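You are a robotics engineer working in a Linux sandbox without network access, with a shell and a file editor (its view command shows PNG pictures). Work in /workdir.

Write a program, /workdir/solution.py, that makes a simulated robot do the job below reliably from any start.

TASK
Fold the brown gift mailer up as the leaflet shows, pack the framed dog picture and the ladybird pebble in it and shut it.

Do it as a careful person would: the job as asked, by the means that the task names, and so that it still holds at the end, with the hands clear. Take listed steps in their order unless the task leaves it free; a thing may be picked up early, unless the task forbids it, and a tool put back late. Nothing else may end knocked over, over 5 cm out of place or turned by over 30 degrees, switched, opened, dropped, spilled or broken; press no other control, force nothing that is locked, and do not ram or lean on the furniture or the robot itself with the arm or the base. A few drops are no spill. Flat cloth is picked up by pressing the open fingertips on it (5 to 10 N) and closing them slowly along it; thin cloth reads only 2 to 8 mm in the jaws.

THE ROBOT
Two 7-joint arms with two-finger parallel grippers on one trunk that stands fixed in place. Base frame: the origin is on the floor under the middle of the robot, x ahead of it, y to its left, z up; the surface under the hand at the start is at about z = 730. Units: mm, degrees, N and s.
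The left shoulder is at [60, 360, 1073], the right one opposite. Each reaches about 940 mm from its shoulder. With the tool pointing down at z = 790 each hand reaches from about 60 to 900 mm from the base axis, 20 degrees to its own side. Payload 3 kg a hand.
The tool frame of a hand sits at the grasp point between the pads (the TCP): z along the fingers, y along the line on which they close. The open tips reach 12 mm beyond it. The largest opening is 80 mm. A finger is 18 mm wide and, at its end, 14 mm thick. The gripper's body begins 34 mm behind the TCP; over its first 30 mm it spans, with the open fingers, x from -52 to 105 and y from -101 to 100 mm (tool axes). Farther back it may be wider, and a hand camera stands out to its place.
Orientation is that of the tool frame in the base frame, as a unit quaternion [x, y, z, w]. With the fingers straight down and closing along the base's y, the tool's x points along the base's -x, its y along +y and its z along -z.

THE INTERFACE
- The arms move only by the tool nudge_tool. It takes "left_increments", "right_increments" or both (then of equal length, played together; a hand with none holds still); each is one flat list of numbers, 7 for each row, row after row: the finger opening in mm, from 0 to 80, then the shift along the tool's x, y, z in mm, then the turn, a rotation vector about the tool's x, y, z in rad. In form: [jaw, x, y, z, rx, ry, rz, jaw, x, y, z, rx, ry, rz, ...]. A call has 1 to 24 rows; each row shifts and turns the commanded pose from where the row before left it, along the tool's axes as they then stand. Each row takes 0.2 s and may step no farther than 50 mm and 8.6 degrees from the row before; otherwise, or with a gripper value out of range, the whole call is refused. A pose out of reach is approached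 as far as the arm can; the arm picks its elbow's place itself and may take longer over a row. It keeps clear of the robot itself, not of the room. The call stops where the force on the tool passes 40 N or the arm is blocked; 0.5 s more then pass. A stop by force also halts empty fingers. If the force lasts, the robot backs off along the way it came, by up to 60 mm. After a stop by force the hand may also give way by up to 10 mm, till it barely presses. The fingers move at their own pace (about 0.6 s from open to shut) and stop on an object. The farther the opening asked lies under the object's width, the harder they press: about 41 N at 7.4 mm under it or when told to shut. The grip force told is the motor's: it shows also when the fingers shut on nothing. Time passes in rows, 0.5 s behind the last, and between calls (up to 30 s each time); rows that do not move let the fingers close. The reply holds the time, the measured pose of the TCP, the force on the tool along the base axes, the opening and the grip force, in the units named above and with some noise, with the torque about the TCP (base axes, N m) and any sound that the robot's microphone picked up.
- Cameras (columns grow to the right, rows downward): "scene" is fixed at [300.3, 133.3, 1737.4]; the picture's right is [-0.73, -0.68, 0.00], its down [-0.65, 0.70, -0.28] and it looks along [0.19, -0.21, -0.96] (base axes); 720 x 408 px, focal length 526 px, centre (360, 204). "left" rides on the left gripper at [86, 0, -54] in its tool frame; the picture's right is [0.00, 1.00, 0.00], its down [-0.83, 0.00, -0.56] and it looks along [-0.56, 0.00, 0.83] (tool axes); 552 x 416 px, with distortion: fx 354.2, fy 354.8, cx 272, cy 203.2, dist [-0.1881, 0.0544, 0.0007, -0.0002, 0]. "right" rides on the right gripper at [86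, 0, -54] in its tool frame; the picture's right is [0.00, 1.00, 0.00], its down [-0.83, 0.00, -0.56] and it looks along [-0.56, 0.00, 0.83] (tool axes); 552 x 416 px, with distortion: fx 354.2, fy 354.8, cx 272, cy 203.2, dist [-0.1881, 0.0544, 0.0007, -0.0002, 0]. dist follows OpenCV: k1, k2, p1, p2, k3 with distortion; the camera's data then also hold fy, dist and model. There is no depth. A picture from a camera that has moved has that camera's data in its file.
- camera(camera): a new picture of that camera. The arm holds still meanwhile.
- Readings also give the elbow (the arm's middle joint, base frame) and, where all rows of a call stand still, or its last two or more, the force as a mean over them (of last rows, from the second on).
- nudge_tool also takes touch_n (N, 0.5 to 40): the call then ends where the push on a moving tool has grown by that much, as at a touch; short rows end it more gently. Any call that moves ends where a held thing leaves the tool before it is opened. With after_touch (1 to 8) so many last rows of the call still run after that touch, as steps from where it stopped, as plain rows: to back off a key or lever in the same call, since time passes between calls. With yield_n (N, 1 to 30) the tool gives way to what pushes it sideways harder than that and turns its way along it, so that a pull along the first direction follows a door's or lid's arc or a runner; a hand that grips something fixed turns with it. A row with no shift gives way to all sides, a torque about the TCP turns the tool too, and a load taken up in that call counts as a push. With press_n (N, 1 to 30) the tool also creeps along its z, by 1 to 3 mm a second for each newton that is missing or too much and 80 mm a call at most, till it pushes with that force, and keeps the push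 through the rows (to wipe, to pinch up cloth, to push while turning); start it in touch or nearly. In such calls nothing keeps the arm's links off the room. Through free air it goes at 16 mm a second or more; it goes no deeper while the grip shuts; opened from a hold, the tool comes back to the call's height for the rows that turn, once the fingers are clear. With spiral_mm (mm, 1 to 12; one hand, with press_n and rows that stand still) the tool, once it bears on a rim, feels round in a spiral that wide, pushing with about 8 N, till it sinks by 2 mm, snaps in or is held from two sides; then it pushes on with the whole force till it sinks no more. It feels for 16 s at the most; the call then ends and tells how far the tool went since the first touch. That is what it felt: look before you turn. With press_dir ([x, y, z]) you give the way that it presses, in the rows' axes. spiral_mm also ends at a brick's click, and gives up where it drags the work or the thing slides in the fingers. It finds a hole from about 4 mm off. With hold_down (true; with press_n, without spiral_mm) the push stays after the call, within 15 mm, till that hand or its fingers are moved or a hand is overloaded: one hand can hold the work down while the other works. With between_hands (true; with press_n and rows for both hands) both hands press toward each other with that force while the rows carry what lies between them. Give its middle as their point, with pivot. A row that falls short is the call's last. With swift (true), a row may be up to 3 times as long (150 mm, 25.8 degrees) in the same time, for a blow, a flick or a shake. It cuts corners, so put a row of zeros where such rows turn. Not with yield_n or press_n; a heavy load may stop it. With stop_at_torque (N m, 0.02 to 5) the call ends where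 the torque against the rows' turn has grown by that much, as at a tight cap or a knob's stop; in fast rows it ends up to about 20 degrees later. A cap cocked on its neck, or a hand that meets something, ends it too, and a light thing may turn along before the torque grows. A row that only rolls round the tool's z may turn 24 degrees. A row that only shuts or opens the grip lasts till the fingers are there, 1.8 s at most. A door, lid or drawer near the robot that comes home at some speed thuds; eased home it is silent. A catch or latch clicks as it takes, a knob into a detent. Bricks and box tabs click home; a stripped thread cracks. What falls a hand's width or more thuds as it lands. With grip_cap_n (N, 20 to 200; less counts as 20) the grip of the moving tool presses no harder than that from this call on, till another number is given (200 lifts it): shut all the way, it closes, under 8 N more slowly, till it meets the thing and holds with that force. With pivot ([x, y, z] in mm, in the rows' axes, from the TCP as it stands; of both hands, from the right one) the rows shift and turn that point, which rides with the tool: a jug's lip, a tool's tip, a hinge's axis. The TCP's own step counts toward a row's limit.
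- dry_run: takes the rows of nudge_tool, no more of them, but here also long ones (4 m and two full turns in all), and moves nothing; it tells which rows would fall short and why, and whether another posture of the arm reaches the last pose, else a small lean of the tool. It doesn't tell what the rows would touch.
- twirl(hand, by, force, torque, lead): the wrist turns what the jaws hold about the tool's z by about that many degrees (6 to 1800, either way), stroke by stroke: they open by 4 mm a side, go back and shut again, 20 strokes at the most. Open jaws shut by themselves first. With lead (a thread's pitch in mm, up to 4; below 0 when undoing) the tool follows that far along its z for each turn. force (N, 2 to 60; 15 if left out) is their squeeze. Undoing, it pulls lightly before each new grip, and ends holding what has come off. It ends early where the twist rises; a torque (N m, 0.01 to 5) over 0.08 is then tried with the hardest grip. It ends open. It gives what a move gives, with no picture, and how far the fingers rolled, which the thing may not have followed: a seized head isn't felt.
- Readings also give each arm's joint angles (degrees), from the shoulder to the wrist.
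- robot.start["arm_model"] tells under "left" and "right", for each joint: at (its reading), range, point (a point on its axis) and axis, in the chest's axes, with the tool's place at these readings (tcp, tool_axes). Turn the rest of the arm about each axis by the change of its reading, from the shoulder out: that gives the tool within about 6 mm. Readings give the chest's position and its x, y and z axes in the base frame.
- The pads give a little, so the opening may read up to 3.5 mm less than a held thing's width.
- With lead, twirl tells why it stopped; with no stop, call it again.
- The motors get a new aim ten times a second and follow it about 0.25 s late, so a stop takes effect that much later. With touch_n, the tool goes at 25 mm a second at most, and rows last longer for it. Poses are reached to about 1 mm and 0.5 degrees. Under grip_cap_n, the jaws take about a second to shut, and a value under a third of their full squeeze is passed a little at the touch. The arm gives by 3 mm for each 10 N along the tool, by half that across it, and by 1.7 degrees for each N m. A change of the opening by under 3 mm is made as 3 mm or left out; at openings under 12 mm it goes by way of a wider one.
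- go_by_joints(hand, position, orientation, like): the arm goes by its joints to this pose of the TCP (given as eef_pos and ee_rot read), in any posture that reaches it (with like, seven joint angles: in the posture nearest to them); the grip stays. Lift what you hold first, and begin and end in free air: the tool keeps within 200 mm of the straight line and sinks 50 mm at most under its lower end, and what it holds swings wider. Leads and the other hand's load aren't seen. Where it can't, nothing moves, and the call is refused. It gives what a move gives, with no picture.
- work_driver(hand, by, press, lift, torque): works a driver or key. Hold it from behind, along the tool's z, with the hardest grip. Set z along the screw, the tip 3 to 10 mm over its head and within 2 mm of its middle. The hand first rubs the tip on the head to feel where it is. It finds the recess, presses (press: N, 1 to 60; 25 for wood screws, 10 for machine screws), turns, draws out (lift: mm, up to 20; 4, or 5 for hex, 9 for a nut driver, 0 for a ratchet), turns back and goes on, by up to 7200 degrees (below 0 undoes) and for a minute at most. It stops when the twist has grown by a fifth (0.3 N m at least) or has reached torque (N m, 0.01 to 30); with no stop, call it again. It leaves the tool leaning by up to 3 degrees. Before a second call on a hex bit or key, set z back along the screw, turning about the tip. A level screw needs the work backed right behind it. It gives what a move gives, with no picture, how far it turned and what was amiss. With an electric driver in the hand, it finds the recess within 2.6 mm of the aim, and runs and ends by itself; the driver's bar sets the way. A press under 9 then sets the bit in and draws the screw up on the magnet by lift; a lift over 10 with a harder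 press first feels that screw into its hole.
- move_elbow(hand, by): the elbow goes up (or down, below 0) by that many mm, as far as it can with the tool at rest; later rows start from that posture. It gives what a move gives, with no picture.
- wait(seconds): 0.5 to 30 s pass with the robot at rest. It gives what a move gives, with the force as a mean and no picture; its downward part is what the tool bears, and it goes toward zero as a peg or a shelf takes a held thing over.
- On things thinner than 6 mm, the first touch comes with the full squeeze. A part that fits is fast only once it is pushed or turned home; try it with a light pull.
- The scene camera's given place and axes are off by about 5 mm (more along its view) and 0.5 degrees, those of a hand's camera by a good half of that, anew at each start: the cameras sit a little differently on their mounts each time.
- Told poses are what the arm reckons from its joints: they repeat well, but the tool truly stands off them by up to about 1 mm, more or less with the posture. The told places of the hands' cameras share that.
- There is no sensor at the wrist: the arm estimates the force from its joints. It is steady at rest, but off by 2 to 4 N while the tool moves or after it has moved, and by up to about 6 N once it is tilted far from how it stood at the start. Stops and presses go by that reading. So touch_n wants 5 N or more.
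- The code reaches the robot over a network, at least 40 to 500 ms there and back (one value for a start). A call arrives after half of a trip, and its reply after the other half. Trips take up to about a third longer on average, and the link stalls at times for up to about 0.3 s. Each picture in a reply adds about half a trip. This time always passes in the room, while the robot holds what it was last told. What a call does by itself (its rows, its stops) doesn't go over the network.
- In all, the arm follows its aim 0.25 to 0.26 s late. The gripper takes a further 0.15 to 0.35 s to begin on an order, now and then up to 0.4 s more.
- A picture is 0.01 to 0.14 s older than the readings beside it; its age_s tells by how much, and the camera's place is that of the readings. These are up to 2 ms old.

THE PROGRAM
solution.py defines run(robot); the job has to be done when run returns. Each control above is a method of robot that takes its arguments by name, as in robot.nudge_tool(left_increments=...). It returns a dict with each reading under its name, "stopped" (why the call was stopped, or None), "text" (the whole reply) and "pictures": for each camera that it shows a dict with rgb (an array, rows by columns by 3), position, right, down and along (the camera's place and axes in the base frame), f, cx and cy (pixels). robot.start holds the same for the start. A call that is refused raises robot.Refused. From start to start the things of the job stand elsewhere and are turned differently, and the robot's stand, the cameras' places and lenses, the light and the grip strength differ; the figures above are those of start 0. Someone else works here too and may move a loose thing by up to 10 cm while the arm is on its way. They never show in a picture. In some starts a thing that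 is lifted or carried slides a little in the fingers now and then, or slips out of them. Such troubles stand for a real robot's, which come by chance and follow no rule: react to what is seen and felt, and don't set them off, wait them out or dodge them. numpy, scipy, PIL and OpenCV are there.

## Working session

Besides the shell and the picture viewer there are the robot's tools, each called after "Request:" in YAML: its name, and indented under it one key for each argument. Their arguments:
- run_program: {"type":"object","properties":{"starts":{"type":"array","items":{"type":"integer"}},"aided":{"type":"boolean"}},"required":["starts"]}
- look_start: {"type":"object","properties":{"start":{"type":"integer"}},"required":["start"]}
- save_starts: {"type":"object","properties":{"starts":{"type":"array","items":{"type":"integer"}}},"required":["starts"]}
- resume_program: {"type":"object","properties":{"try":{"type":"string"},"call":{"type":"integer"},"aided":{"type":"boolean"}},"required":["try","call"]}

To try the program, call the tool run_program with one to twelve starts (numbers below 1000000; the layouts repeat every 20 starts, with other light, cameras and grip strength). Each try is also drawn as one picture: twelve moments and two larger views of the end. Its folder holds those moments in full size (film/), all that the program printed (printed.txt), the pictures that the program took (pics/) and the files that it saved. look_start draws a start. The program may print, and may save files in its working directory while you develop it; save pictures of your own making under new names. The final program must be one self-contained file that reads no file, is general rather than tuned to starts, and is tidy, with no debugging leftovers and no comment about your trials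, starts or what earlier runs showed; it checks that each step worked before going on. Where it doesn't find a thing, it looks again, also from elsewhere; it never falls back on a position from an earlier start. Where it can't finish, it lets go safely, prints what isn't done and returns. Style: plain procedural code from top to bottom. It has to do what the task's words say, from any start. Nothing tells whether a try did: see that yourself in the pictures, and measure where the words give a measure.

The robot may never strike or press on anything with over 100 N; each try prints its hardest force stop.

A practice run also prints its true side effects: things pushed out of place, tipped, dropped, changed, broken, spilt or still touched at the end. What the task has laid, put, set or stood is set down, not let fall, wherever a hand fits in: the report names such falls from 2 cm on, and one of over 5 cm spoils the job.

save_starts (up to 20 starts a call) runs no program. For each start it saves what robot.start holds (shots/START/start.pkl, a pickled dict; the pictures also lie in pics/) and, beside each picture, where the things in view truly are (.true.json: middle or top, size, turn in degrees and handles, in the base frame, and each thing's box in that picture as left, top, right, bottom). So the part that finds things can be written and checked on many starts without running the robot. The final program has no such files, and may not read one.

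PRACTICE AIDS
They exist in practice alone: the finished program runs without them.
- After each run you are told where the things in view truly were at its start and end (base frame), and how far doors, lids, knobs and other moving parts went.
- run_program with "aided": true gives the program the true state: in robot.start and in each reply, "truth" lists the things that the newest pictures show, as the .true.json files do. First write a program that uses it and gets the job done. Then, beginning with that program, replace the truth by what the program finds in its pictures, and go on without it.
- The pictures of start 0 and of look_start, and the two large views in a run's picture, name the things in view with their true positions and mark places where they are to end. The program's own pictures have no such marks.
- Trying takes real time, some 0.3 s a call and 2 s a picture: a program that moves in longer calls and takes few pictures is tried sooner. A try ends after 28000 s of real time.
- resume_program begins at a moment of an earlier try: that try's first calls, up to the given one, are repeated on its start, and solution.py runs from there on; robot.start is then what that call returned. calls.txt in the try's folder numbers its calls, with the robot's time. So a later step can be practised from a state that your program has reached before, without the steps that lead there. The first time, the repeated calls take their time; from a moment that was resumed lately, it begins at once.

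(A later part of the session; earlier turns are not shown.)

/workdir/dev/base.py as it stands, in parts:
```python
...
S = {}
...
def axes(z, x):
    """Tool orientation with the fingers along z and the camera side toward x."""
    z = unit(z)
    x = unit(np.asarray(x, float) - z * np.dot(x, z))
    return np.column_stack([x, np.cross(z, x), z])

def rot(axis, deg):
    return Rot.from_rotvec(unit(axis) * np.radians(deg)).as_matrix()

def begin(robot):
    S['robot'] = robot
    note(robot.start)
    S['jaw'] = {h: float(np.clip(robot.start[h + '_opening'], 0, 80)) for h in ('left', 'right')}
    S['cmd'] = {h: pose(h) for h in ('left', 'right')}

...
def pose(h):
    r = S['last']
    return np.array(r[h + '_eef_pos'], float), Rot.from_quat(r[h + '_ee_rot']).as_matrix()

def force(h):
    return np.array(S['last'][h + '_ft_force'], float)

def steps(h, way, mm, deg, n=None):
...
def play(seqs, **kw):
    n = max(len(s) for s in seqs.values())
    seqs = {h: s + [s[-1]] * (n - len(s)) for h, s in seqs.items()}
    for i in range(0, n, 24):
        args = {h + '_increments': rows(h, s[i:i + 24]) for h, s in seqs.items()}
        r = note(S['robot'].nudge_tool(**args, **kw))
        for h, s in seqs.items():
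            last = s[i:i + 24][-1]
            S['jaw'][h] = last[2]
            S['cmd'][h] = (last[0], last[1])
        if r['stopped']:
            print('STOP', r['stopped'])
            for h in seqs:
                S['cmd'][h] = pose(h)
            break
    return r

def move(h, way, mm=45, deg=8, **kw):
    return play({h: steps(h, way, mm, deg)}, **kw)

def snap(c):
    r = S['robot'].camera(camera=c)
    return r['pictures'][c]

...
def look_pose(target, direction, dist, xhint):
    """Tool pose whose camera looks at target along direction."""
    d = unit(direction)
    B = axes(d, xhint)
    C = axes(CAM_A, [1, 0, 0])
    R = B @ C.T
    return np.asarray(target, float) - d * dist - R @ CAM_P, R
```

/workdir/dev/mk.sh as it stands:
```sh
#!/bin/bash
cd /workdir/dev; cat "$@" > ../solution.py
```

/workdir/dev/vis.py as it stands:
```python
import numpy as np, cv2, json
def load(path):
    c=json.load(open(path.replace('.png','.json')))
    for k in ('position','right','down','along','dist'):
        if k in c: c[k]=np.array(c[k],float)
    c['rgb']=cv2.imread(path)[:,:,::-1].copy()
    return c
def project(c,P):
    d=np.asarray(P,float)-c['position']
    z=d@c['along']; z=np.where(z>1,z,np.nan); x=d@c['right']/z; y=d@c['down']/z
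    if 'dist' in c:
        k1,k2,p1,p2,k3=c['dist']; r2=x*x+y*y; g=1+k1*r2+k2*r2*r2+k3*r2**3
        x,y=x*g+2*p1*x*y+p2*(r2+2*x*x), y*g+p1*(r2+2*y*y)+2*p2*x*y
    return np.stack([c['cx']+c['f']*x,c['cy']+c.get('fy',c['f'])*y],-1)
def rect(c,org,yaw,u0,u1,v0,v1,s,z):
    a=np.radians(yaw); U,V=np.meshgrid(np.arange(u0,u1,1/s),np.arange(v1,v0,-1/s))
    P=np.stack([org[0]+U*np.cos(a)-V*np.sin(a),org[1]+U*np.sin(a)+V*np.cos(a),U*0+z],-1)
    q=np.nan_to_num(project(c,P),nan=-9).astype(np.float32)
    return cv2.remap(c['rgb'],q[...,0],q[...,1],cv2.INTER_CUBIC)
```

View /workdir/tmp/a.png

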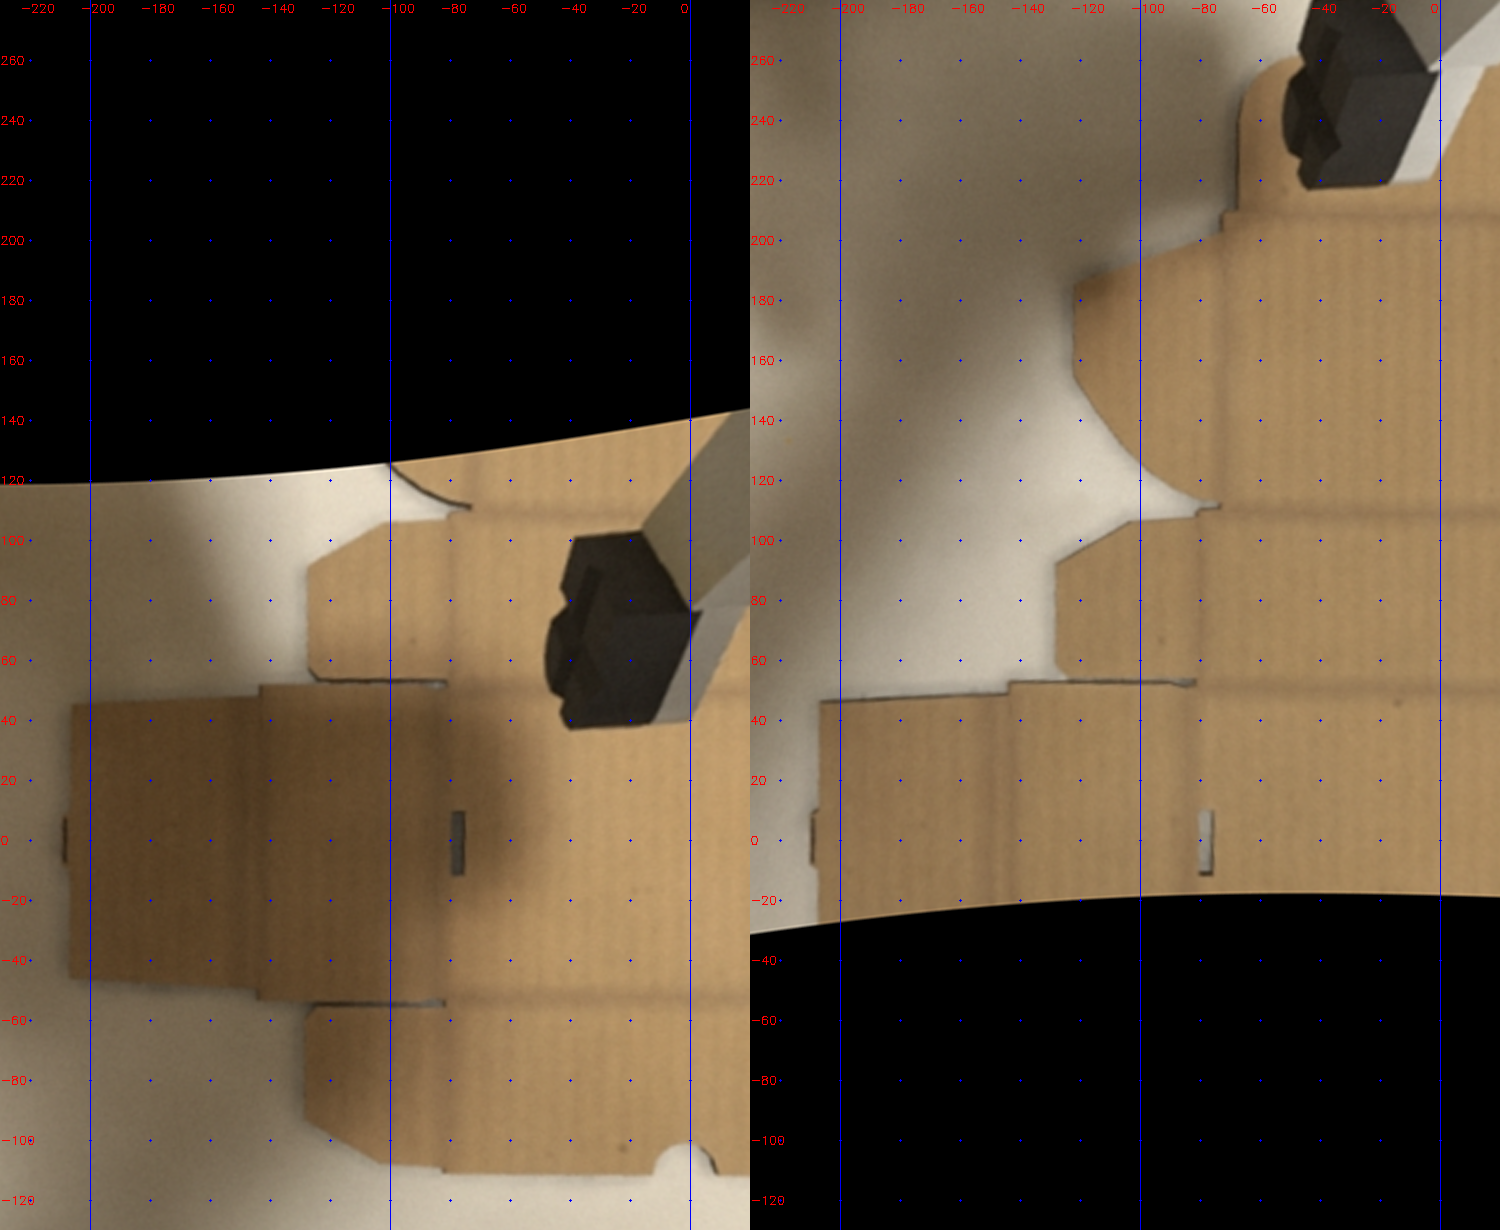

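```bash
cd /workdir/dev && python3 - <<'EOF'
s=open('base.py').read()
s=s.replace("""            S['cmd'][h] = (last[0], last[1])
""","""            S['cmd'][h] = (last[0], last[1])
            if np.linalg.norm(pose(h)[0]-last[0])>12 and not r['stopped']:
                print('SHORT',h,pose(h)[0],last[0], [l for l in r['text'].split('\\n') if ': ' not in l[:25]])
                S['cmd'][h]=pose(h)
""")
open('base.py','w').write(s)
EOF
cat > e2.py <<'EOF'
def run(robot):
    begin(robot)
    T=np.array([500,-60,980.])
    for xh,jaw in (([-1,0,0],40),([0,-1,0],40),([1,-0.2,0],0),([0,1,0],0)):
        R = axes([0,0,-1],xh)
        if xh[1]==1: move('right',[(T,axes([0,0,-1],[0,-1,0]),jaw),(T,axes([0,0,-1],[-1,0,0]),jaw)])
        r = move('right', [(T,R,jaw)])
        print(pose('right'))
        for tgt,dist in ((T+[0,0,60],330),(T+[0,0,5],170)):
            p,R = look_pose(tgt,[0,-1,0],dist,[0,0,-1])
            r = move('left', [(p,R)])
            print(p, pose('left')[0], r['left_joint angles'])
            snap('left')
        move('left', [(p+[0,150,0],R)])
    print(r['text'])
EOF
./mk.sh base.py e2.py
```

```text
(no output)
```

Request:
run_program:
  starts: [13]

```text
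start 13: the program ran to its end; ended at 39 s after 25 calls; force stops 0; side effects: none; picture: runs/003_start13/film.png
truly, at the start (base frame, mm): brown gift mailer middle [452.0, -41.0, 731.0], turned -94.0 degrees; framed dog picture middle [523.0, -290.0, 738.0], turned -141.0 degrees; brown gift mailer inside top [456.0, -41.0, 733.0], turned -94.0 degrees; ladybird pebble middle [536.0, 242.0, 740.0], turned -96.0 degrees; brown gift mailer right inner wall middle [438.0, -218.0, 731.0], turned to -0.0 degrees (shut 90.0, open 0.0); brown gift mailer left lid wing middle [619.0, 40.0, 731.0], turned to 0.0 degrees (shut 90.0, open 0.0); brown gift mailer right wall top middle [441.0, -187.0, 731.0], turned to -0.0 degrees (shut 90.0, open 0.0); brown gift mailer left back ear middle [539.0, 55.0, 731.0], turned to 0.0 degrees (shut 90.0, open 0.0); brown gift mailer right outer wall middle [443.0, -154.0, 731.0], turned to -0.0 degrees (shut 90.0, open 0.0); brown gift mailer right back ear middle [523.0, -149.0, 731.0], turned to 0.0 degrees (shut 90.0, open 0.0); brown gift mailer left inner wall middle [465.0, 136.0, 731.0], turned to -0.0 degrees (shut 90.0, open 0.0); brown gift mailer left wall top middle [463.0, 104.0, 731.0], turned to -0.0 degrees (shut 90.0, open 0.0); brown gift mailer left outer wall middle [460.0, 72.0, 731.0], turned to -0.0 degrees (shut 90.0, open 0.0); brown gift mailer right lid wing middle [605.0, -146.0, 731.0], turned to 0.0 degrees (shut 90.0, open 0.0); brown gift mailer right front ear middle [365.0, -137.0, 731.0], turned to -0.0 degrees (shut 90.0, open 0.0); mailer leaflet middle [871.0, 3.0, 863.0], turned -89.0 degrees
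truly, at the end (base frame, mm): brown gift mailer middle [452.0, -41.0, 731.0], turned -94.0 degrees; framed dog picture middle [523.0, -290.0, 738.0], turned -141.0 degrees; brown gift mailer inside top [456.0, -41.0, 733.0], turned -94.0 degrees; ladybird pebble middle [536.0, 242.0, 740.0], turned -96.0 degrees; brown gift mailer back wall middle [533.0, -47.0, 731.0], turned to -0.0 degrees (shut 90.0, open 0.0); brown gift mailer right back ear middle [523.0, -149.0, 731.0], turned to 0.0 degrees (shut 90.0, open 0.0); brown gift mailer right outer wall middle [443.0, -154.0, 731.0], turned to -0.0 degrees (shut 90.0, open 0.0); brown gift mailer lid middle [612.0, -53.0, 731.0], turned to -0.0 degrees (shut 90.0, open 0.0); brown gift mailer left back ear middle [539.0, 55.0, 731.0], turned to 0.0 degrees (shut 90.0, open 0.0); brown gift mailer front wall middle [371.0, -35.0, 731.0], turned to 0.0 degrees (shut 90.0, open 0.0); brown gift mailer right lid wing middle [605.0, -146.0, 731.0], turned to 0.0 degrees (shut 90.0, open 0.0); brown gift mailer right wall top middle [441.0, -187.0, 731.0], turned to -0.0 degrees (shut 90.0, open 0.0); brown gift mailer left lid wing middle [619.0, 40.0, 731.0], turned to 0.0 degrees (shut 90.0, open 0.0); brown gift mailer right front ear middle [365.0, -137.0, 731.0], turned to -0.0 degrees (shut 90.0, open 0.0); brown gift mailer right inner wall middle [438.0, -218.0, 731.0], turned to -0.0 degrees (shut 90.0, open 0.0); brown gift mailer tuck flap middle [687.0, -59.0, 731.0], turned to -0.0 degrees (shut 90.0, open 0.0)
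truly, parts that move: brown gift mailer right inner wall turns from 90 (shut) to 0 (open) degrees: -0 at the start, -0 to -0 on the way, -0 at the end; brown gift mailer left lid wing turns from 90 (shut) to 0 (open) degrees: 0 at the start, 0 to 0 on the way, 0 at the end; brown gift mailer right wall top turns from 90 (shut) to 0 (open) degrees: -0 at the start, -0 to -0 on the way, -0 at the end; brown gift mailer left back ear turns from 90 (shut) to 0 (open) degrees: 0 at the start, 0 to 0 on the way, 0 at the end; brown gift mailer right outer wall turns from 90 (shut) to 0 (open) degrees: -0 at the start, -0 to -0 on the way, -0 at the end; brown gift mailer right back ear turns from 90 (shut) to 0 (open) degrees: 0 at the start, 0 to 0 on the way, 0 at the end; brown gift mailer left inner wall turns from 90 (shut) to 0 (open) degrees: -0 at the start, -0 to -0 on the way, -0 at the end; brown gift mailer left wall top turns from 90 (shut) to 0 (open) degrees: -0 at the start, -0 to -0 on the way, -0 at the end
(array([499.4, -59.9, 979.9]), array([[-1.,  0.,  0.],
       [ 0.,  1., -0.],
       [-0., -0., -1.]]))
[ 500.   177.1 1081.1] [ 499.7  176.6 1081.2] [22.1, -13.6, -15.4, 140.6, 62.0, 63.1, -118.9]
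[ 500.    17.1 1026.1] [ 501.6   22.8 1028.8] [31.9, -0.5, -4.4, 134.7, 80.9, 48.6, -122.5]
(array([500.2, -60.1, 980.1]), array([[ 0., -1., -0.],
       [-1., -0., -0.],
       [ 0.,  0., -1.]]))
[ 500.   177.1 1081.1] [ 500.4  177.5 1081. ] [20.2, -13.5, -13.8, 140.4, 62.0, 63.5, -118.8]
[ 500.    17.1 1026.1] [ 499.6   17.6 1026.4] [30.6, -0.1, -2.3, 134.3, 80.1, 47.8, -121.7]
(array([499.1, -60.6, 980.3]), array([[ 1. , -0.2,  0. ],
       [-0.2, -1. , -0. ],
       [ 0. ,  0. , -1. ]]))
[ 500.   177.1 1081.1] [ 500.3  177.5 1081.6] [22.1, -13.6, -15.5, 140.4, 61.7, 63.2, -118.6]
[ 500.    17.1 1026.1] [ 500.5   19.6 1027.5] [32.1, -0.2, -4.2, 134.4, 80.4, 48.3, -122.0]
(array([499.9, -60.4, 980.3]), array([[ 0.,  1.,  0.],
       [ 1., -0.,  0.],
       [ 0.,  0., -1.]]))
[ 500.   177.1 1081.1] [ 499.8  177.4 1081.5] [20.2, -13.5, -13.7, 140.5, 62.0, 63.5, -118.8]
[ 500.    17.1 1026.1] [ 500.7   20.  1026.8] [30.5, -0.2, -2.5, 134.4, 80.1, 47.9, -121.7]
time: 37.2
left_eef_pos: [500.7, 20.0, 1026.8]
left_ee_rot: [0.624, 0.624, -0.331, 0.333]
left_ft_force: [2.5, 4.7, 4.9]
left_moment: [0.05, -0.02, -0.6]
left_opening: 80.0
left_grasp_force: 0.1
left_joint angles: [30.5, -0.2, -2.5, 134.4, 80.1, 47.9, -121.7]
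left_elbow: [132.0, 321.9, 1388.9]
right_eef_pos: [500.1, -62.4, 979.3]
right_ee_rot: [0.708, 0.706, 0.002, -0.001]
right_ft_force: [-1.1, -3.4, -2.6]
right_moment: [-0.11, -0.29, 0.09]
right_opening: 0.0
right_grasp_force: 23.8
right_joint angles: [115.1, 41.8, -88.4, 125.0, 48.2, 63.6, 91.1]
right_elbow: [44.9, -132.9, 1306.9]
left joints allow a turn about the tool's z of: [80.0, -50.0]
chest position: [-0.3, -0.0, 1073.1]
chest axes: [[1.0, 0.0, 0.0002], [0.0, 1.0, -0.0001], [-0.0002, 0.0001, 1.0]]
```

```bash
cd /workdir/dev && python3 -c "
from vis import *
import glob
fs=sorted(glob.glob('/workdir/runs/003_start13/pics/*_left.png'))[1:]
print(fs)
def side(f,w,z0,z1,s,y=-60):
    c=load(f)
    X,Z=np.meshgrid(np.arange(w,-w,-1/s),np.arange(z1,z0,-1/s))
    P=np.stack([500+X,X*0+y,980+Z],-1)
    q=np.nan_to_num(project(c,P),nan=-9).astype(np.float32)
    im=cv2.remap(c['rgb'],q[...,0],q[...,1],cv2.INTER_CUBIC)[:,:,::-1].copy()
    st=20 if w>60 else 10
    for x in range(-w,w,st):
        cv2.putText(im,str(x),(int((w-x)*s)-10,12),0,0.35,(0,0,255),1)
        for z in range(z0,z1,st): cv2.circle(im,(int((w-x)*s),int((z1-z)*s)),1,(255,0,0),-1)
    for z in range(z0,z1,st): cv2.putText(im,str(z),(0,int((z1-z)*s)+4),0,0.35,(0,0,255),1)
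    return im
a=np.hstack([side(fs[i],140,-20,220,2.5) for i in (0,2)])
b=np.hstack([side(fs[i],50,-20,60,7) for i in (3,5)])
cv2.imwrite('/workdir/tmp/a.png',np.vstack([a,b]))
"
```

```text
['/workdir/runs/003_start13/pics/004_left.png', '/workdir/runs/003_start13/pics/006_left.png', '/workdir/runs/003_start13/pics/011_left.png', '/workdir/runs/003_start13/pics/013_left.png', '/workdir/runs/003_start13/pics/018_left.png', '/workdir/runs/003_start13/pics/020_left.png', '/workdir/runs/003_start13/pics/027_left.png', '/workdir/runs/003_start13/pics/029_left.png']
```

View /workdir/tmp/a.png

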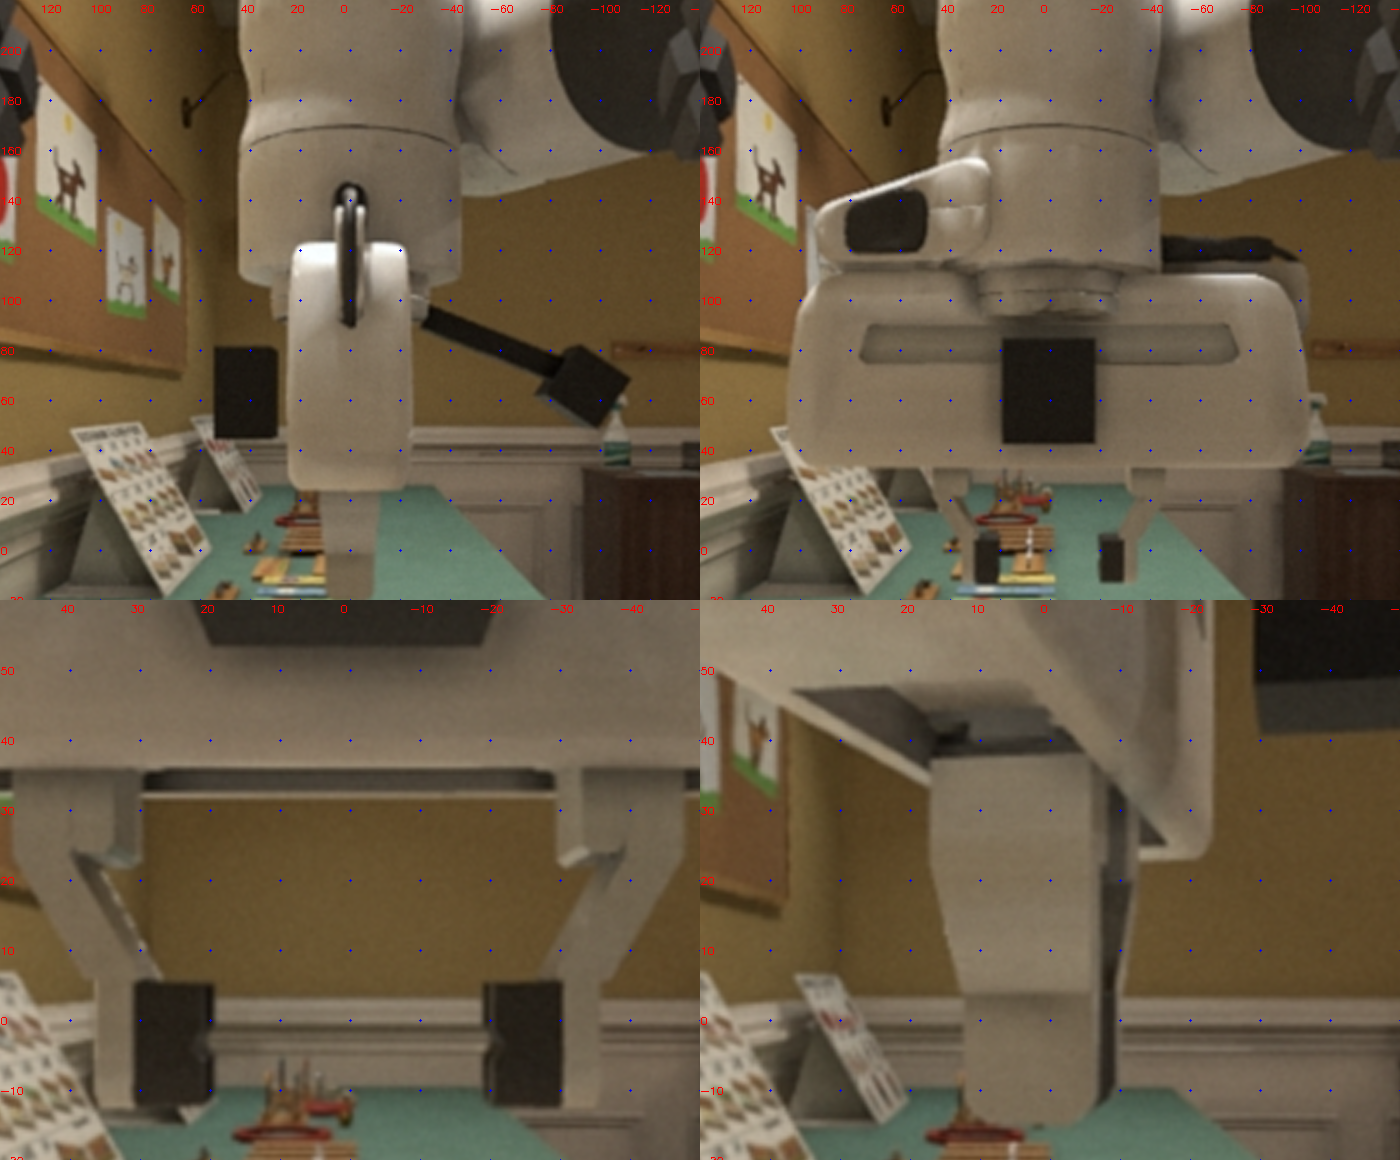

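```bash
cd /workdir/dev && cat > aid.py <<'EOF'
def truth(show=True, cams=('scene',)):
    seen={}
    for c in cams:
        r=S['robot'].camera(camera=c)
        t=r.get('truth') or []
        if isinstance(t,dict): t=t.get('things',t)
        for x in t: seen[x['name']]=x
    if show:
        m=seen.get('brown gift mailer')
        print('  T', (m['centre'],m['yaw'],m['tilt']) if m else None, {n[18:].replace('left ','L').replace('right ','R'):x['now'] for n,x in sorted(seen.items()) if 'now' in x and abs(x['now'])>0.5})
    return seen

def frame_from_truth():
    m=truth(False)['brown gift mailer']
    S['O']=np.array([m['centre'][0],m['centre'][1],730.]); S['M']=rot([0,0,1],m['yaw'])
def W(u,v,w): return S['O']+S['M']@np.array([u,v,w],float)
def L(p): return S['M'].T@(np.asarray(p)-S['O'])
def tip(u,v,w,z=(0,0,-1),x=(0,-1,0),jaw=None):
    R=S['M']@axes(z,x)
    return (W(u,v,w)-R[:,2]*12,R,jaw)
def tipat(h):
    p,R=pose(h); return L(p+12*R[:,2])
def rep(h,tag=''):
    print(tag,h,'tip',tipat(h),'F',S['M'].T@force(h),'open',S['last'][h+'_opening'])
def still(h,n=2,**kw):
    p,R=S['cmd'][h]
    return play({h:[(p,R,S['jaw'][h])]*n},**kw)
EOF
cat > e3.py <<'EOF'
def run(robot):
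    begin(robot)
    frame_from_truth()
    XL=(-1,0,0); XR=(1,0,0)
    r=play({'left':steps('left',[tip(-30,0,60,x=XL,jaw=30)],45,8),'right':steps('right',[tip(225,25,60,x=XR,jaw=0)],45,8)})
    print(r['pictures'].keys(), len(r['truth']))
    move('left',[tip(-30,0,8,x=XL)])
    r=still('left',4,press_n=15,hold_down=True); rep('left'); print(r['text'][:300])
    move('right',[tip(225,25,8,x=XR)]); rep('right')
    r=move('right',[tip(225,25,-5,x=XR)],mm=1,touch_n=5); rep('right'); print(r['text'][:200])
    z0=tipat('right')[2]
    move('right',[tip(225,25,z0+1.5,x=XR)]); rep('right')
    r=move('right',[tip(210,25,z0+1.5,x=XR)],mm=1,touch_n=5); rep('right'); rep('left')
    u0=tipat('right')[0]
    truth()
    rad=u0-9-83
    for a in (3,6,10,15,20,30,45):
        t=np.radians(a)
        move('right',[tip(83+9+rad*np.cos(t),25,z0+1.5+rad*np.sin(t),x=XR)],mm=3); rep('right',a); rep('left')
        truth()
EOF
./mk.sh base.py aid.py e3.py
```

```text
(no output)
```

Request:
run_program:
  starts: [13]
  aided: true

```text
start 13: the program ran to its end; ended at 28 s after 23 calls; force stops 0; side effects: gift box is still touched; picture: runs/004_start13/film.png
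truly, at the start (base frame, mm): brown gift mailer middle [452.0, -41.0, 731.0], turned -94.0 degrees; framed dog picture middle [523.0, -290.0, 738.0], turned -141.0 degrees; brown gift mailer inside top [456.0, -41.0, 733.0], turned -94.0 degrees; ladybird pebble middle [536.0, 242.0, 740.0], turned -96.0 degrees; brown gift mailer right inner wall middle [438.0, -218.0, 731.0], turned to -0.0 degrees (shut 90.0, open 0.0); brown gift mailer left lid wing middle [619.0, 40.0, 731.0], turned to 0.0 degrees (shut 90.0, open 0.0); brown gift mailer right wall top middle [441.0, -187.0, 731.0], turned to -0.0 degrees (shut 90.0, open 0.0); brown gift mailer left back ear middle [539.0, 55.0, 731.0], turned to 0.0 degrees (shut 90.0, open 0.0); brown gift mailer right outer wall middle [443.0, -154.0, 731.0], turned to -0.0 degrees (shut 90.0, open 0.0); brown gift mailer right back ear middle [523.0, -149.0, 731.0], turned to 0.0 degrees (shut 90.0, open 0.0); brown gift mailer left inner wall middle [465.0, 136.0, 731.0], turned to -0.0 degrees (shut 90.0, open 0.0); brown gift mailer left wall top middle [463.0, 104.0, 731.0], turned to -0.0 degrees (shut 90.0, open 0.0); brown gift mailer left outer wall middle [460.0, 72.0, 731.0], turned to -0.0 degrees (shut 90.0, open 0.0); brown gift mailer right lid wing middle [605.0, -146.0, 731.0], turned to 0.0 degrees (shut 90.0, open 0.0); brown gift mailer right front ear middle [365.0, -137.0, 731.0], turned to -0.0 degrees (shut 90.0, open 0.0); mailer leaflet middle [871.0, 3.0, 863.0], turned -89.0 degrees
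truly, at the end (base frame, mm): brown gift mailer middle [452.0, -42.0, 731.0], turned -94.0 degrees; framed dog picture middle [523.0, -290.0, 738.0], turned -141.0 degrees; ladybird pebble middle [536.0, 242.0, 740.0], turned -96.0 degrees; brown gift mailer left outer wall middle [461.0, 71.0, 732.0], turned to 0.0 degrees (shut 90.0, open 0.0); brown gift mailer front wall middle [372.0, -36.0, 732.0], turned to 0.0 degrees (shut 90.0, open 0.0); brown gift mailer back wall middle [533.0, -48.0, 731.0], turned to 0.0 degrees (shut 90.0, open 0.0); brown gift mailer right inner wall middle [439.0, -219.0, 732.0], turned to -0.0 degrees (shut 90.0, open 0.0); brown gift mailer right wall top middle [441.0, -187.0, 732.0], turned to -0.0 degrees (shut 90.0, open 0.0); brown gift mailer left back ear middle [539.0, 55.0, 732.0], turned to 0.0 degrees (shut 90.0, open 0.0); brown gift mailer left front ear middle [380.0, 66.0, 732.0], turned to 0.0 degrees (shut 90.0, open 0.0); brown gift mailer right outer wall middle [444.0, -154.0, 732.0], turned to 0.0 degrees (shut 90.0, open 0.0); brown gift mailer right back ear middle [524.0, -150.0, 732.0], turned to 0.0 degrees (shut 90.0, open 0.0); brown gift mailer left inner wall middle [465.0, 136.0, 732.0], turned to -0.0 degrees (shut 90.0, open 0.0); brown gift mailer right front ear middle [365.0, -138.0, 732.0], turned to 0.0 degrees (shut 90.0, open 0.0); brown gift mailer lid middle [612.0, -54.0, 732.0], turned to -0.0 degrees (shut 90.0, open 0.0); brown gift mailer left lid wing middle [619.0, 40.0, 731.0], turned to 0.0 degrees (shut 90.0, open 0.0)
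truly, parts that move: brown gift mailer right inner wall turns from 90 (shut) to 0 (open) degrees: -0 at the start, -0 to -0 on the way, -0 at the end; brown gift mailer left lid wing turns from 90 (shut) to 0 (open) degrees: 0 at the start, 0 to 0 on the way, 0 at the end; brown gift mailer right wall top turns from 90 (shut) to 0 (open) degrees: -0 at the start, -0 to -0 on the way, -0 at the end; brown gift mailer left back ear turns from 90 (shut) to 0 (open) degrees: 0 at the start, 0 to 0 on the way, 0 at the end; brown gift mailer right outer wall turns from 90 (shut) to 0 (open) degrees: -0 at the start, -0 to -0 on the way, 0 at the end; brown gift mailer right back ear turns from 90 (shut) to 0 (open) degrees: 0 at the start, 0 to 0 on the way, 0 at the end; brown gift mailer left inner wall turns from 90 (shut) to 0 (open) degrees: -0 at the start, -0 to -0 on the way, -0 at the end; brown gift mailer left wall top turns from 90 (shut) to 0 (open) degrees: -0 at the start, -0 to -0 on the way, -0 at the end
dict_keys([]) 16
 left tip [-29.3   0.4   3.2] F [-2.3 -1.9 14.7] open 29.8
time: 5.9
left_eef_pos: [454.4, -11.8, 745.2]
left_ee_rot: [0.732, 0.681, 0.001, 0.0]
left_ft_force: [-1.7, 2.4, 14.7]
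left_mean force: [-2.19, 2.69, 12.29]
left_still pressing with: 15
left_moment: [0.04, 0.27, -0.1]
left_opening: 29.8
left_grasp_force: 0.0
left_joint angles: [27.9, 35.8, 12.9, 125
 right tip [225.4  24.5   7.9] F [-1.1 -0.6  1.1] open 0.0
STOP stopped in row 12 (right hand): the force on the tool changed by as much as was asked; the commanded pose now lies on the row's line, as far along as the tool got
 right tip [224.7  24.5   0.6] F [ 0.5 -0.9 -1.8] open 0.0
time: 10.0
left_eef_pos: [454.5, -11.9, 745.2]
left_ee_rot: [0.732, 0.681, 0.001, 0.0]
left_ft_force: [-2.1, 2.9, 16.3]
left_still pressing with: 15
left_moment: [0.05, 0.3, -0.12]
left_opening: 29.8

 right tip [225.6  25.5   1.5] F [ 0.1 -2.  -1.9] open 0.0
STOP stopped in row 13 (right hand): the force on the tool changed by as much as was asked; the commanded pose now lies on the row's line, as far along as the tool got
 right tip [215.6  25.2   2.3] F [ 0.9 -1.3 -2. ] open 0.0
 left tip [-29.2   0.5   3.2] F [-2.  -1.5 13.9] open 29.8
  T ([452.0, -41.0, 731.0], -94.0, 0) {}
3 right tip [215.2  25.5   8.2] F [ 1.2  0.3 -1.9] open 0.0
 left tip [-29.2   0.5   3.2] F [-2.  -1.4 14.1] open 29.8
  T ([452.0, -41.0, 731.0], -94.0, 0) {}
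6 right tip [214.9  24.8  14.8] F [-1.3 -0.9 -2.4] open 0.0
 left tip [-29.1   0.5   3.2] F [-1.9 -0.8 13. ] open 29.8
  T ([452.0, -41.0, 731.0], -94.0, 0) {}
10 right tip [213.8  25.4  23. ] F [-0.8 -1.4 -1.6] open 0.0
 left tip [-29.1   0.6   3.2] F [-2.  -1.3 13.8] open 29.8
  T ([452.0, -42.0, 731.0], -94.0, 0) {}
15 right tip [211.6  25.3  33.4] F [-1.  -0.1 -3. ] open 0.0
 left tip [-29.1   0.6   3.2] F [-2.  -1.4 13.8] open 29.8
  T ([452.0, -42.0, 731.0], -94.0, 0) {}
20 right tip [207.8  25.2  44.3] F [ 1.8 -1.6  0.5] open 0.0
 left tip [-29.1   0.6   3.2] F [-2.4 -2.  15.1] open 29.8
  T ([452.0, -42.0, 731.0], -94.0, 0) {}
30 right tip [199.6  25.5  63.4] F [-0.5 -1.8  0.7] open 0.0
 left tip [-29.    0.6   3.2] F [-2.5 -2.  14.6] open 29.8
  T ([452.0, -42.0, 731.0], -94.0, 0) {}
45 right tip [179.4  25.5  88.4] F [-0.3 -0.8  0.9] open 0.0
 left tip [-29.    0.7   3.2] F [-2.  -1.5 14. ] open 29.8
  T ([452.0, -42.0, 731.0], -94.0, 0) {}
```

```bash
cd /workdir/dev && cat > e3.py <<'EOF'
def run(robot):
    begin(robot)
    frame_from_truth()
    XL=(-1,0,0); XR=(1,0,0)
    r=play({'left':steps('left',[tip(-30,0,60,x=XL,jaw=30)],45,8),'right':steps('right',[tip(225,25,60,x=XR,jaw=0)],45,8)})
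    move('left',[tip(-30,0,8,x=XL)])
    r=still('left',4,press_n=20,hold_down=True)
    for comp in (1,2,3):
        move('right',[tip(225,25,20,x=XR),tip(225,25,1,x=XR)],mm=20)
        move('right',[tip(215.5-comp,25,1,x=XR)],mm=2); still('right'); rep('right'); 
        rad=215.5-comp-9-83
        for a in (3,8,15):
            t=np.radians(a)
            move('right',[tip(83+9+rad*np.cos(t),25,1+rad*np.sin(t),x=XR)],mm=3); rep('right',a)
        s=truth()
        if s['brown gift mailer right outer wall']['now']+s['brown gift mailer right inner wall']['now']>5: break
    for a in (30,45):
        t=np.radians(a)
        move('right',[tip(83+9+rad*np.cos(t),25,1+rad*np.sin(t),x=XR)],mm=3); rep('right',a); truth()
    u,v,w=tipat('right')
    move('right',[tip(u+50,v,w,x=XR)],mm=10); truth()
    robot.wait(seconds=10); truth()
EOF
./mk.sh base.py aid.py e3.py
```

```text
(no output)
```

Request:
run_program:
  starts: [13]
  aided: true

```text
start 13: the program ran to its end; ended at 43 s after 26 calls; force stops 0; side effects: gift box is still touched; picture: runs/005_start13/film.png
truly, at the start (base frame, mm): brown gift mailer middle [452.0, -41.0, 731.0], turned -94.0 degrees; framed dog picture middle [523.0, -290.0, 738.0], turned -141.0 degrees; brown gift mailer inside top [456.0, -41.0, 733.0], turned -94.0 degrees; ladybird pebble middle [536.0, 242.0, 740.0], turned -96.0 degrees; brown gift mailer right inner wall middle [438.0, -218.0, 731.0], turned to -0.0 degrees (shut 90.0, open 0.0); brown gift mailer left lid wing middle [619.0, 40.0, 731.0], turned to 0.0 degrees (shut 90.0, open 0.0); brown gift mailer right wall top middle [441.0, -187.0, 731.0], turned to -0.0 degrees (shut 90.0, open 0.0); brown gift mailer left back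 ear middle [539.0, 55.0, 731.0], turned to 0.0 degrees (shut 90.0, open 0.0); brown gift mailer right outer wall middle [443.0, -154.0, 731.0], turned to -0.0 degrees (shut 90.0, open 0.0); brown gift mailer right back ear middle [523.0, -149.0, 731.0], turned to 0.0 degrees (shut 90.0, open 0.0); brown gift mailer left inner wall middle [465.0, 136.0, 731.0], turned to -0.0 degrees (shut 90.0, open 0.0); brown gift mailer left wall top middle [463.0, 104.0, 731.0], turned to -0.0 degrees (shut 90.0, open 0.0); brown gift mailer left outer wall middle [460.0, 72.0, 731.0], turned to -0.0 degrees (shut 90.0, open 0.0); brown gift mailer right lid wing middle [605.0, -146.0, 731.0], turned to 0.0 degrees (shut 90.0, open 0.0); brown gift mailer right front ear middle [365.0, -137.0, 731.0], turned to -0.0 degrees (shut 90.0, open 0.0); mailer leaflet middle [871.0, 3.0, 863.0], turned -89.0 degrees
truly, at the end (base frame, mm): brown gift mailer middle [452.0, -42.0, 731.0], turned -94.0 degrees; framed dog picture middle [523.0, -290.0, 738.0], turned -141.0 degrees; brown gift mailer inside top [456.0, -42.0, 733.0], turned -94.0 degrees; ladybird pebble middle [536.0, 242.0, 740.0], turned -96.0 degrees; brown gift mailer left outer wall middle [461.0, 71.0, 732.0], turned to 0.0 degrees (shut 90.0, open 0.0); brown gift mailer front wall middle [372.0, -36.0, 732.0], turned to 0.0 degrees (shut 90.0, open 0.0); brown gift mailer back wall middle [533.0, -48.0, 731.0], turned to 0.0 degrees (shut 90.0, open 0.0); brown gift mailer right inner wall middle [439.0, -218.0, 749.0], turned to -0.2 degrees (shut 90.0, open 0.0); brown gift mailer left back ear middle [539.0, 54.0, 732.0], turned to 0.0 degrees (shut 90.0, open 0.0); brown gift mailer right wall top middle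 [442.0, -186.0, 743.0], turned to -0.5 degrees (shut 90.0, open 0.0); brown gift mailer right outer wall middle [444.0, -154.0, 737.0], turned to 10.8 degrees (shut 90.0, open 0.0); brown gift mailer left inner wall middle [466.0, 135.0, 732.0], turned to -0.0 degrees (shut 90.0, open 0.0); brown gift mailer right back ear middle [524.0, -150.0, 732.0], turned to 0.0 degrees (shut 90.0, open 0.0); brown gift mailer right front ear middle [366.0, -138.0, 732.0], turned to 0.0 degrees (shut 90.0, open 0.0); brown gift mailer lid middle [613.0, -54.0, 732.0], turned to -0.0 degrees (shut 90.0, open 0.0); brown gift mailer left lid wing middle [620.0, 39.0, 731.0], turned to 0.0 degrees (shut 90.0, open 0.0)
truly, parts that move: brown gift mailer right inner wall turns from 90 (shut) to 0 (open) degrees: -0 at the start, -0.2 to 11.2 on the way, -0.2 at the end; brown gift mailer left lid wing turns from 90 (shut) to 0 (open) degrees: 0 at the start, 0 to 0 on the way, 0 at the end; brown gift mailer right wall top turns from 90 (shut) to 0 (open) degrees: -0 at the start, -0.5 to 12.1 on the way, -0.5 at the end; brown gift mailer left back ear turns from 90 (shut) to 0 (open) degrees: 0 at the start, 0 to 0 on the way, 0 at the end; brown gift mailer right outer wall turns from 90 (shut) to 0 (open) degrees: -0 at the start, -0 to 36.6 on the way, 10.8 at the end; brown gift mailer right back ear turns from 90 (shut) to 0 (open) degrees: 0 at the start, 0 to 0 on the way, 0 at the end; brown gift mailer left inner wall turns from 90 (shut) to 0 (open) degrees: -0 at the start, -0 to -0 on the way, -0 at the end; brown gift mailer left wall top turns from 90 (shut) to 0 (open) degrees: -0 at the start, -0 to -0 on the way, -0 at the end
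 right tip [215.6  24.8   1.1] F [ 4.2 -1.4 -1.4] open 0.0
3 right tip [214.2  24.9   7.6] F [ 1.4 -0.9 -1.9] open 0.0
8 right tip [212.9  24.5  18.1] F [ 0.3 -0.3 -1.5] open 0.0
15 right tip [209.9  24.7  33.1] F [ 1.3 -2.1  0.5] open 0.0
  T ([452.0, -42.0, 731.0], -94.0, 0) {'Router wall': 0.7, 'Rwall top': 0.7}
 right tip [215.8  25.    1.3] F [ 5.7 -0.7 -1.4] open 0.0
3 right tip [215.3  24.8   7.6] F [ 5.8 -0.6 -2.2] open 0.0
8 right tip [213.7  24.8  17.8] F [ 5.7  0.4 -0.9] open 0.0
15 right tip [210.2  24.7  32.2] F [ 5.7 -3.1  2. ] open 0.0
  T ([452.0, -42.0, 731.0], -94.0, 0) {'Rinner wall': 8.2, 'Router wall': 7.7, 'Rwall top': 8.7}
30 right tip [196.6  24.5  62. ] F [ 1.7 -0.9  0.7] open 0.0
  T ([452.0, -42.0, 731.0], -94.0, 0) {'Rinner wall': 11.2, 'Router wall': 20.1, 'Rwall top': 12.1}
45 right tip [177.4  24.6  87.6] F [ 0.6 -0.2 -0.1] open 0.0
  T ([452.0, -42.0, 731.0], -94.0, 0) {'Rinner wall': 9.7, 'Router wall': 36.6, 'Rwall top': 10.6}
  T ([452.0, -42.0, 731.0], -94.0, 0) {'Router wall': 10.8}
  T ([452.0, -42.0, 731.0], -94.0, 0) {'Router wall': 10.8}
```

```bash
cd /workdir && ls . dev runs && cat dev/aid.py | head -5
```

```text
.:
dev
pics
runs
shots
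solution.py
start0
tmp

dev:
aid.py
base.py
e1.py
e2.py
e3.py
mk.sh
vis.py

runs:
002_start13
003_start13
004_start13
005_start13
def truth(show=True, cams=('scene',)):
    seen={}
    for c in cams:
        r=S['robot'].camera(camera=c)
        t=r.get('truth') or []
```

```bash
cd /workdir/dev && pip list 2>/dev/null | head -40; cat > e4.py <<'EOF'
def run(robot):
    begin(robot)
    frame_from_truth()
    # (a) press and turn
    XF=(0,-1,0)
    move('right',[([450,-330,1000],axes([0,0,-1],[-1,0,0]),0)])
    for N in (4,10):
        move('left',[tip(0,0,30,x=XF,jaw=80),tip(0,0,7,x=XF)])
        still('left',3,press_n=N); rep('left')
        p,R=pose('left'); S['cmd']['left']=(p,R)
        sg=1 if N==4 else -1
        move('left',[(p+[-15*sg,30*sg,0],rot([0,0,1],25*sg)@R)],mm=8,deg=4,press_n=N); rep('left')
        S['cmd']['left']=pose('left'); p,R=pose('left')
        move('left',[(p+[0,0,40],R)]); truth(); frame_from_truth()
    # (b) front wall
    zt=(0.5,0,-0.866)
    move('left',[tip(-100,10,60,z=zt,x=(1,0,0),jaw=40)])
    move('left',[tip(-95,10,12,z=zt,x=(1,0,0),jaw=40)])
    S['cmd']['left']=pose('left')
    still('left',4,press_n=20,hold_down=True,press_dir=list(pose('left')[1].T@[0,0,-1])); rep('left')
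    XR=(1,0,0)
    U=50
    move('right',[tip(U,-135,100,x=XR,jaw=0),tip(U,-135,1,x=XR)])
    move('right',[tip(U,-110.5-14+2.5,1,x=XR)],mm=3); still('right'); rep('right'); rep('left')
    rad=59-2.5
    way=[tip(U,-51.5-14-rad*np.cos(t),1+rad*np.sin(t),x=XR) for t in np.radians([5,10,15,20,25,30])]
    move('right',way,mm=3); rep('right'); truth()
    def at(a,r=45):
        t=np.radians(a)
        if a<90: return tip(U,-51.5-14-59*np.cos(t)-1.5,min(59*np.sin(t)-8,40),x=XR)
        return tip(U,-51.5-14-r*np.cos(t)-1.5,1.5+r*np.sin(t),x=XR)
    prev=30
    for a in (60,90,110,120,135,150):
        move('right',[at(b) for b in range(prev,a+1,5)],mm=6); rep('right',a); truth()
        move('right',[at(b) for b in range(a,max(a-60,20),-10)],mm=10); truth(); prev=max(a-50,30)
EOF
./mk.sh base.py aid.py e4.py
```

```text
(no output)
```

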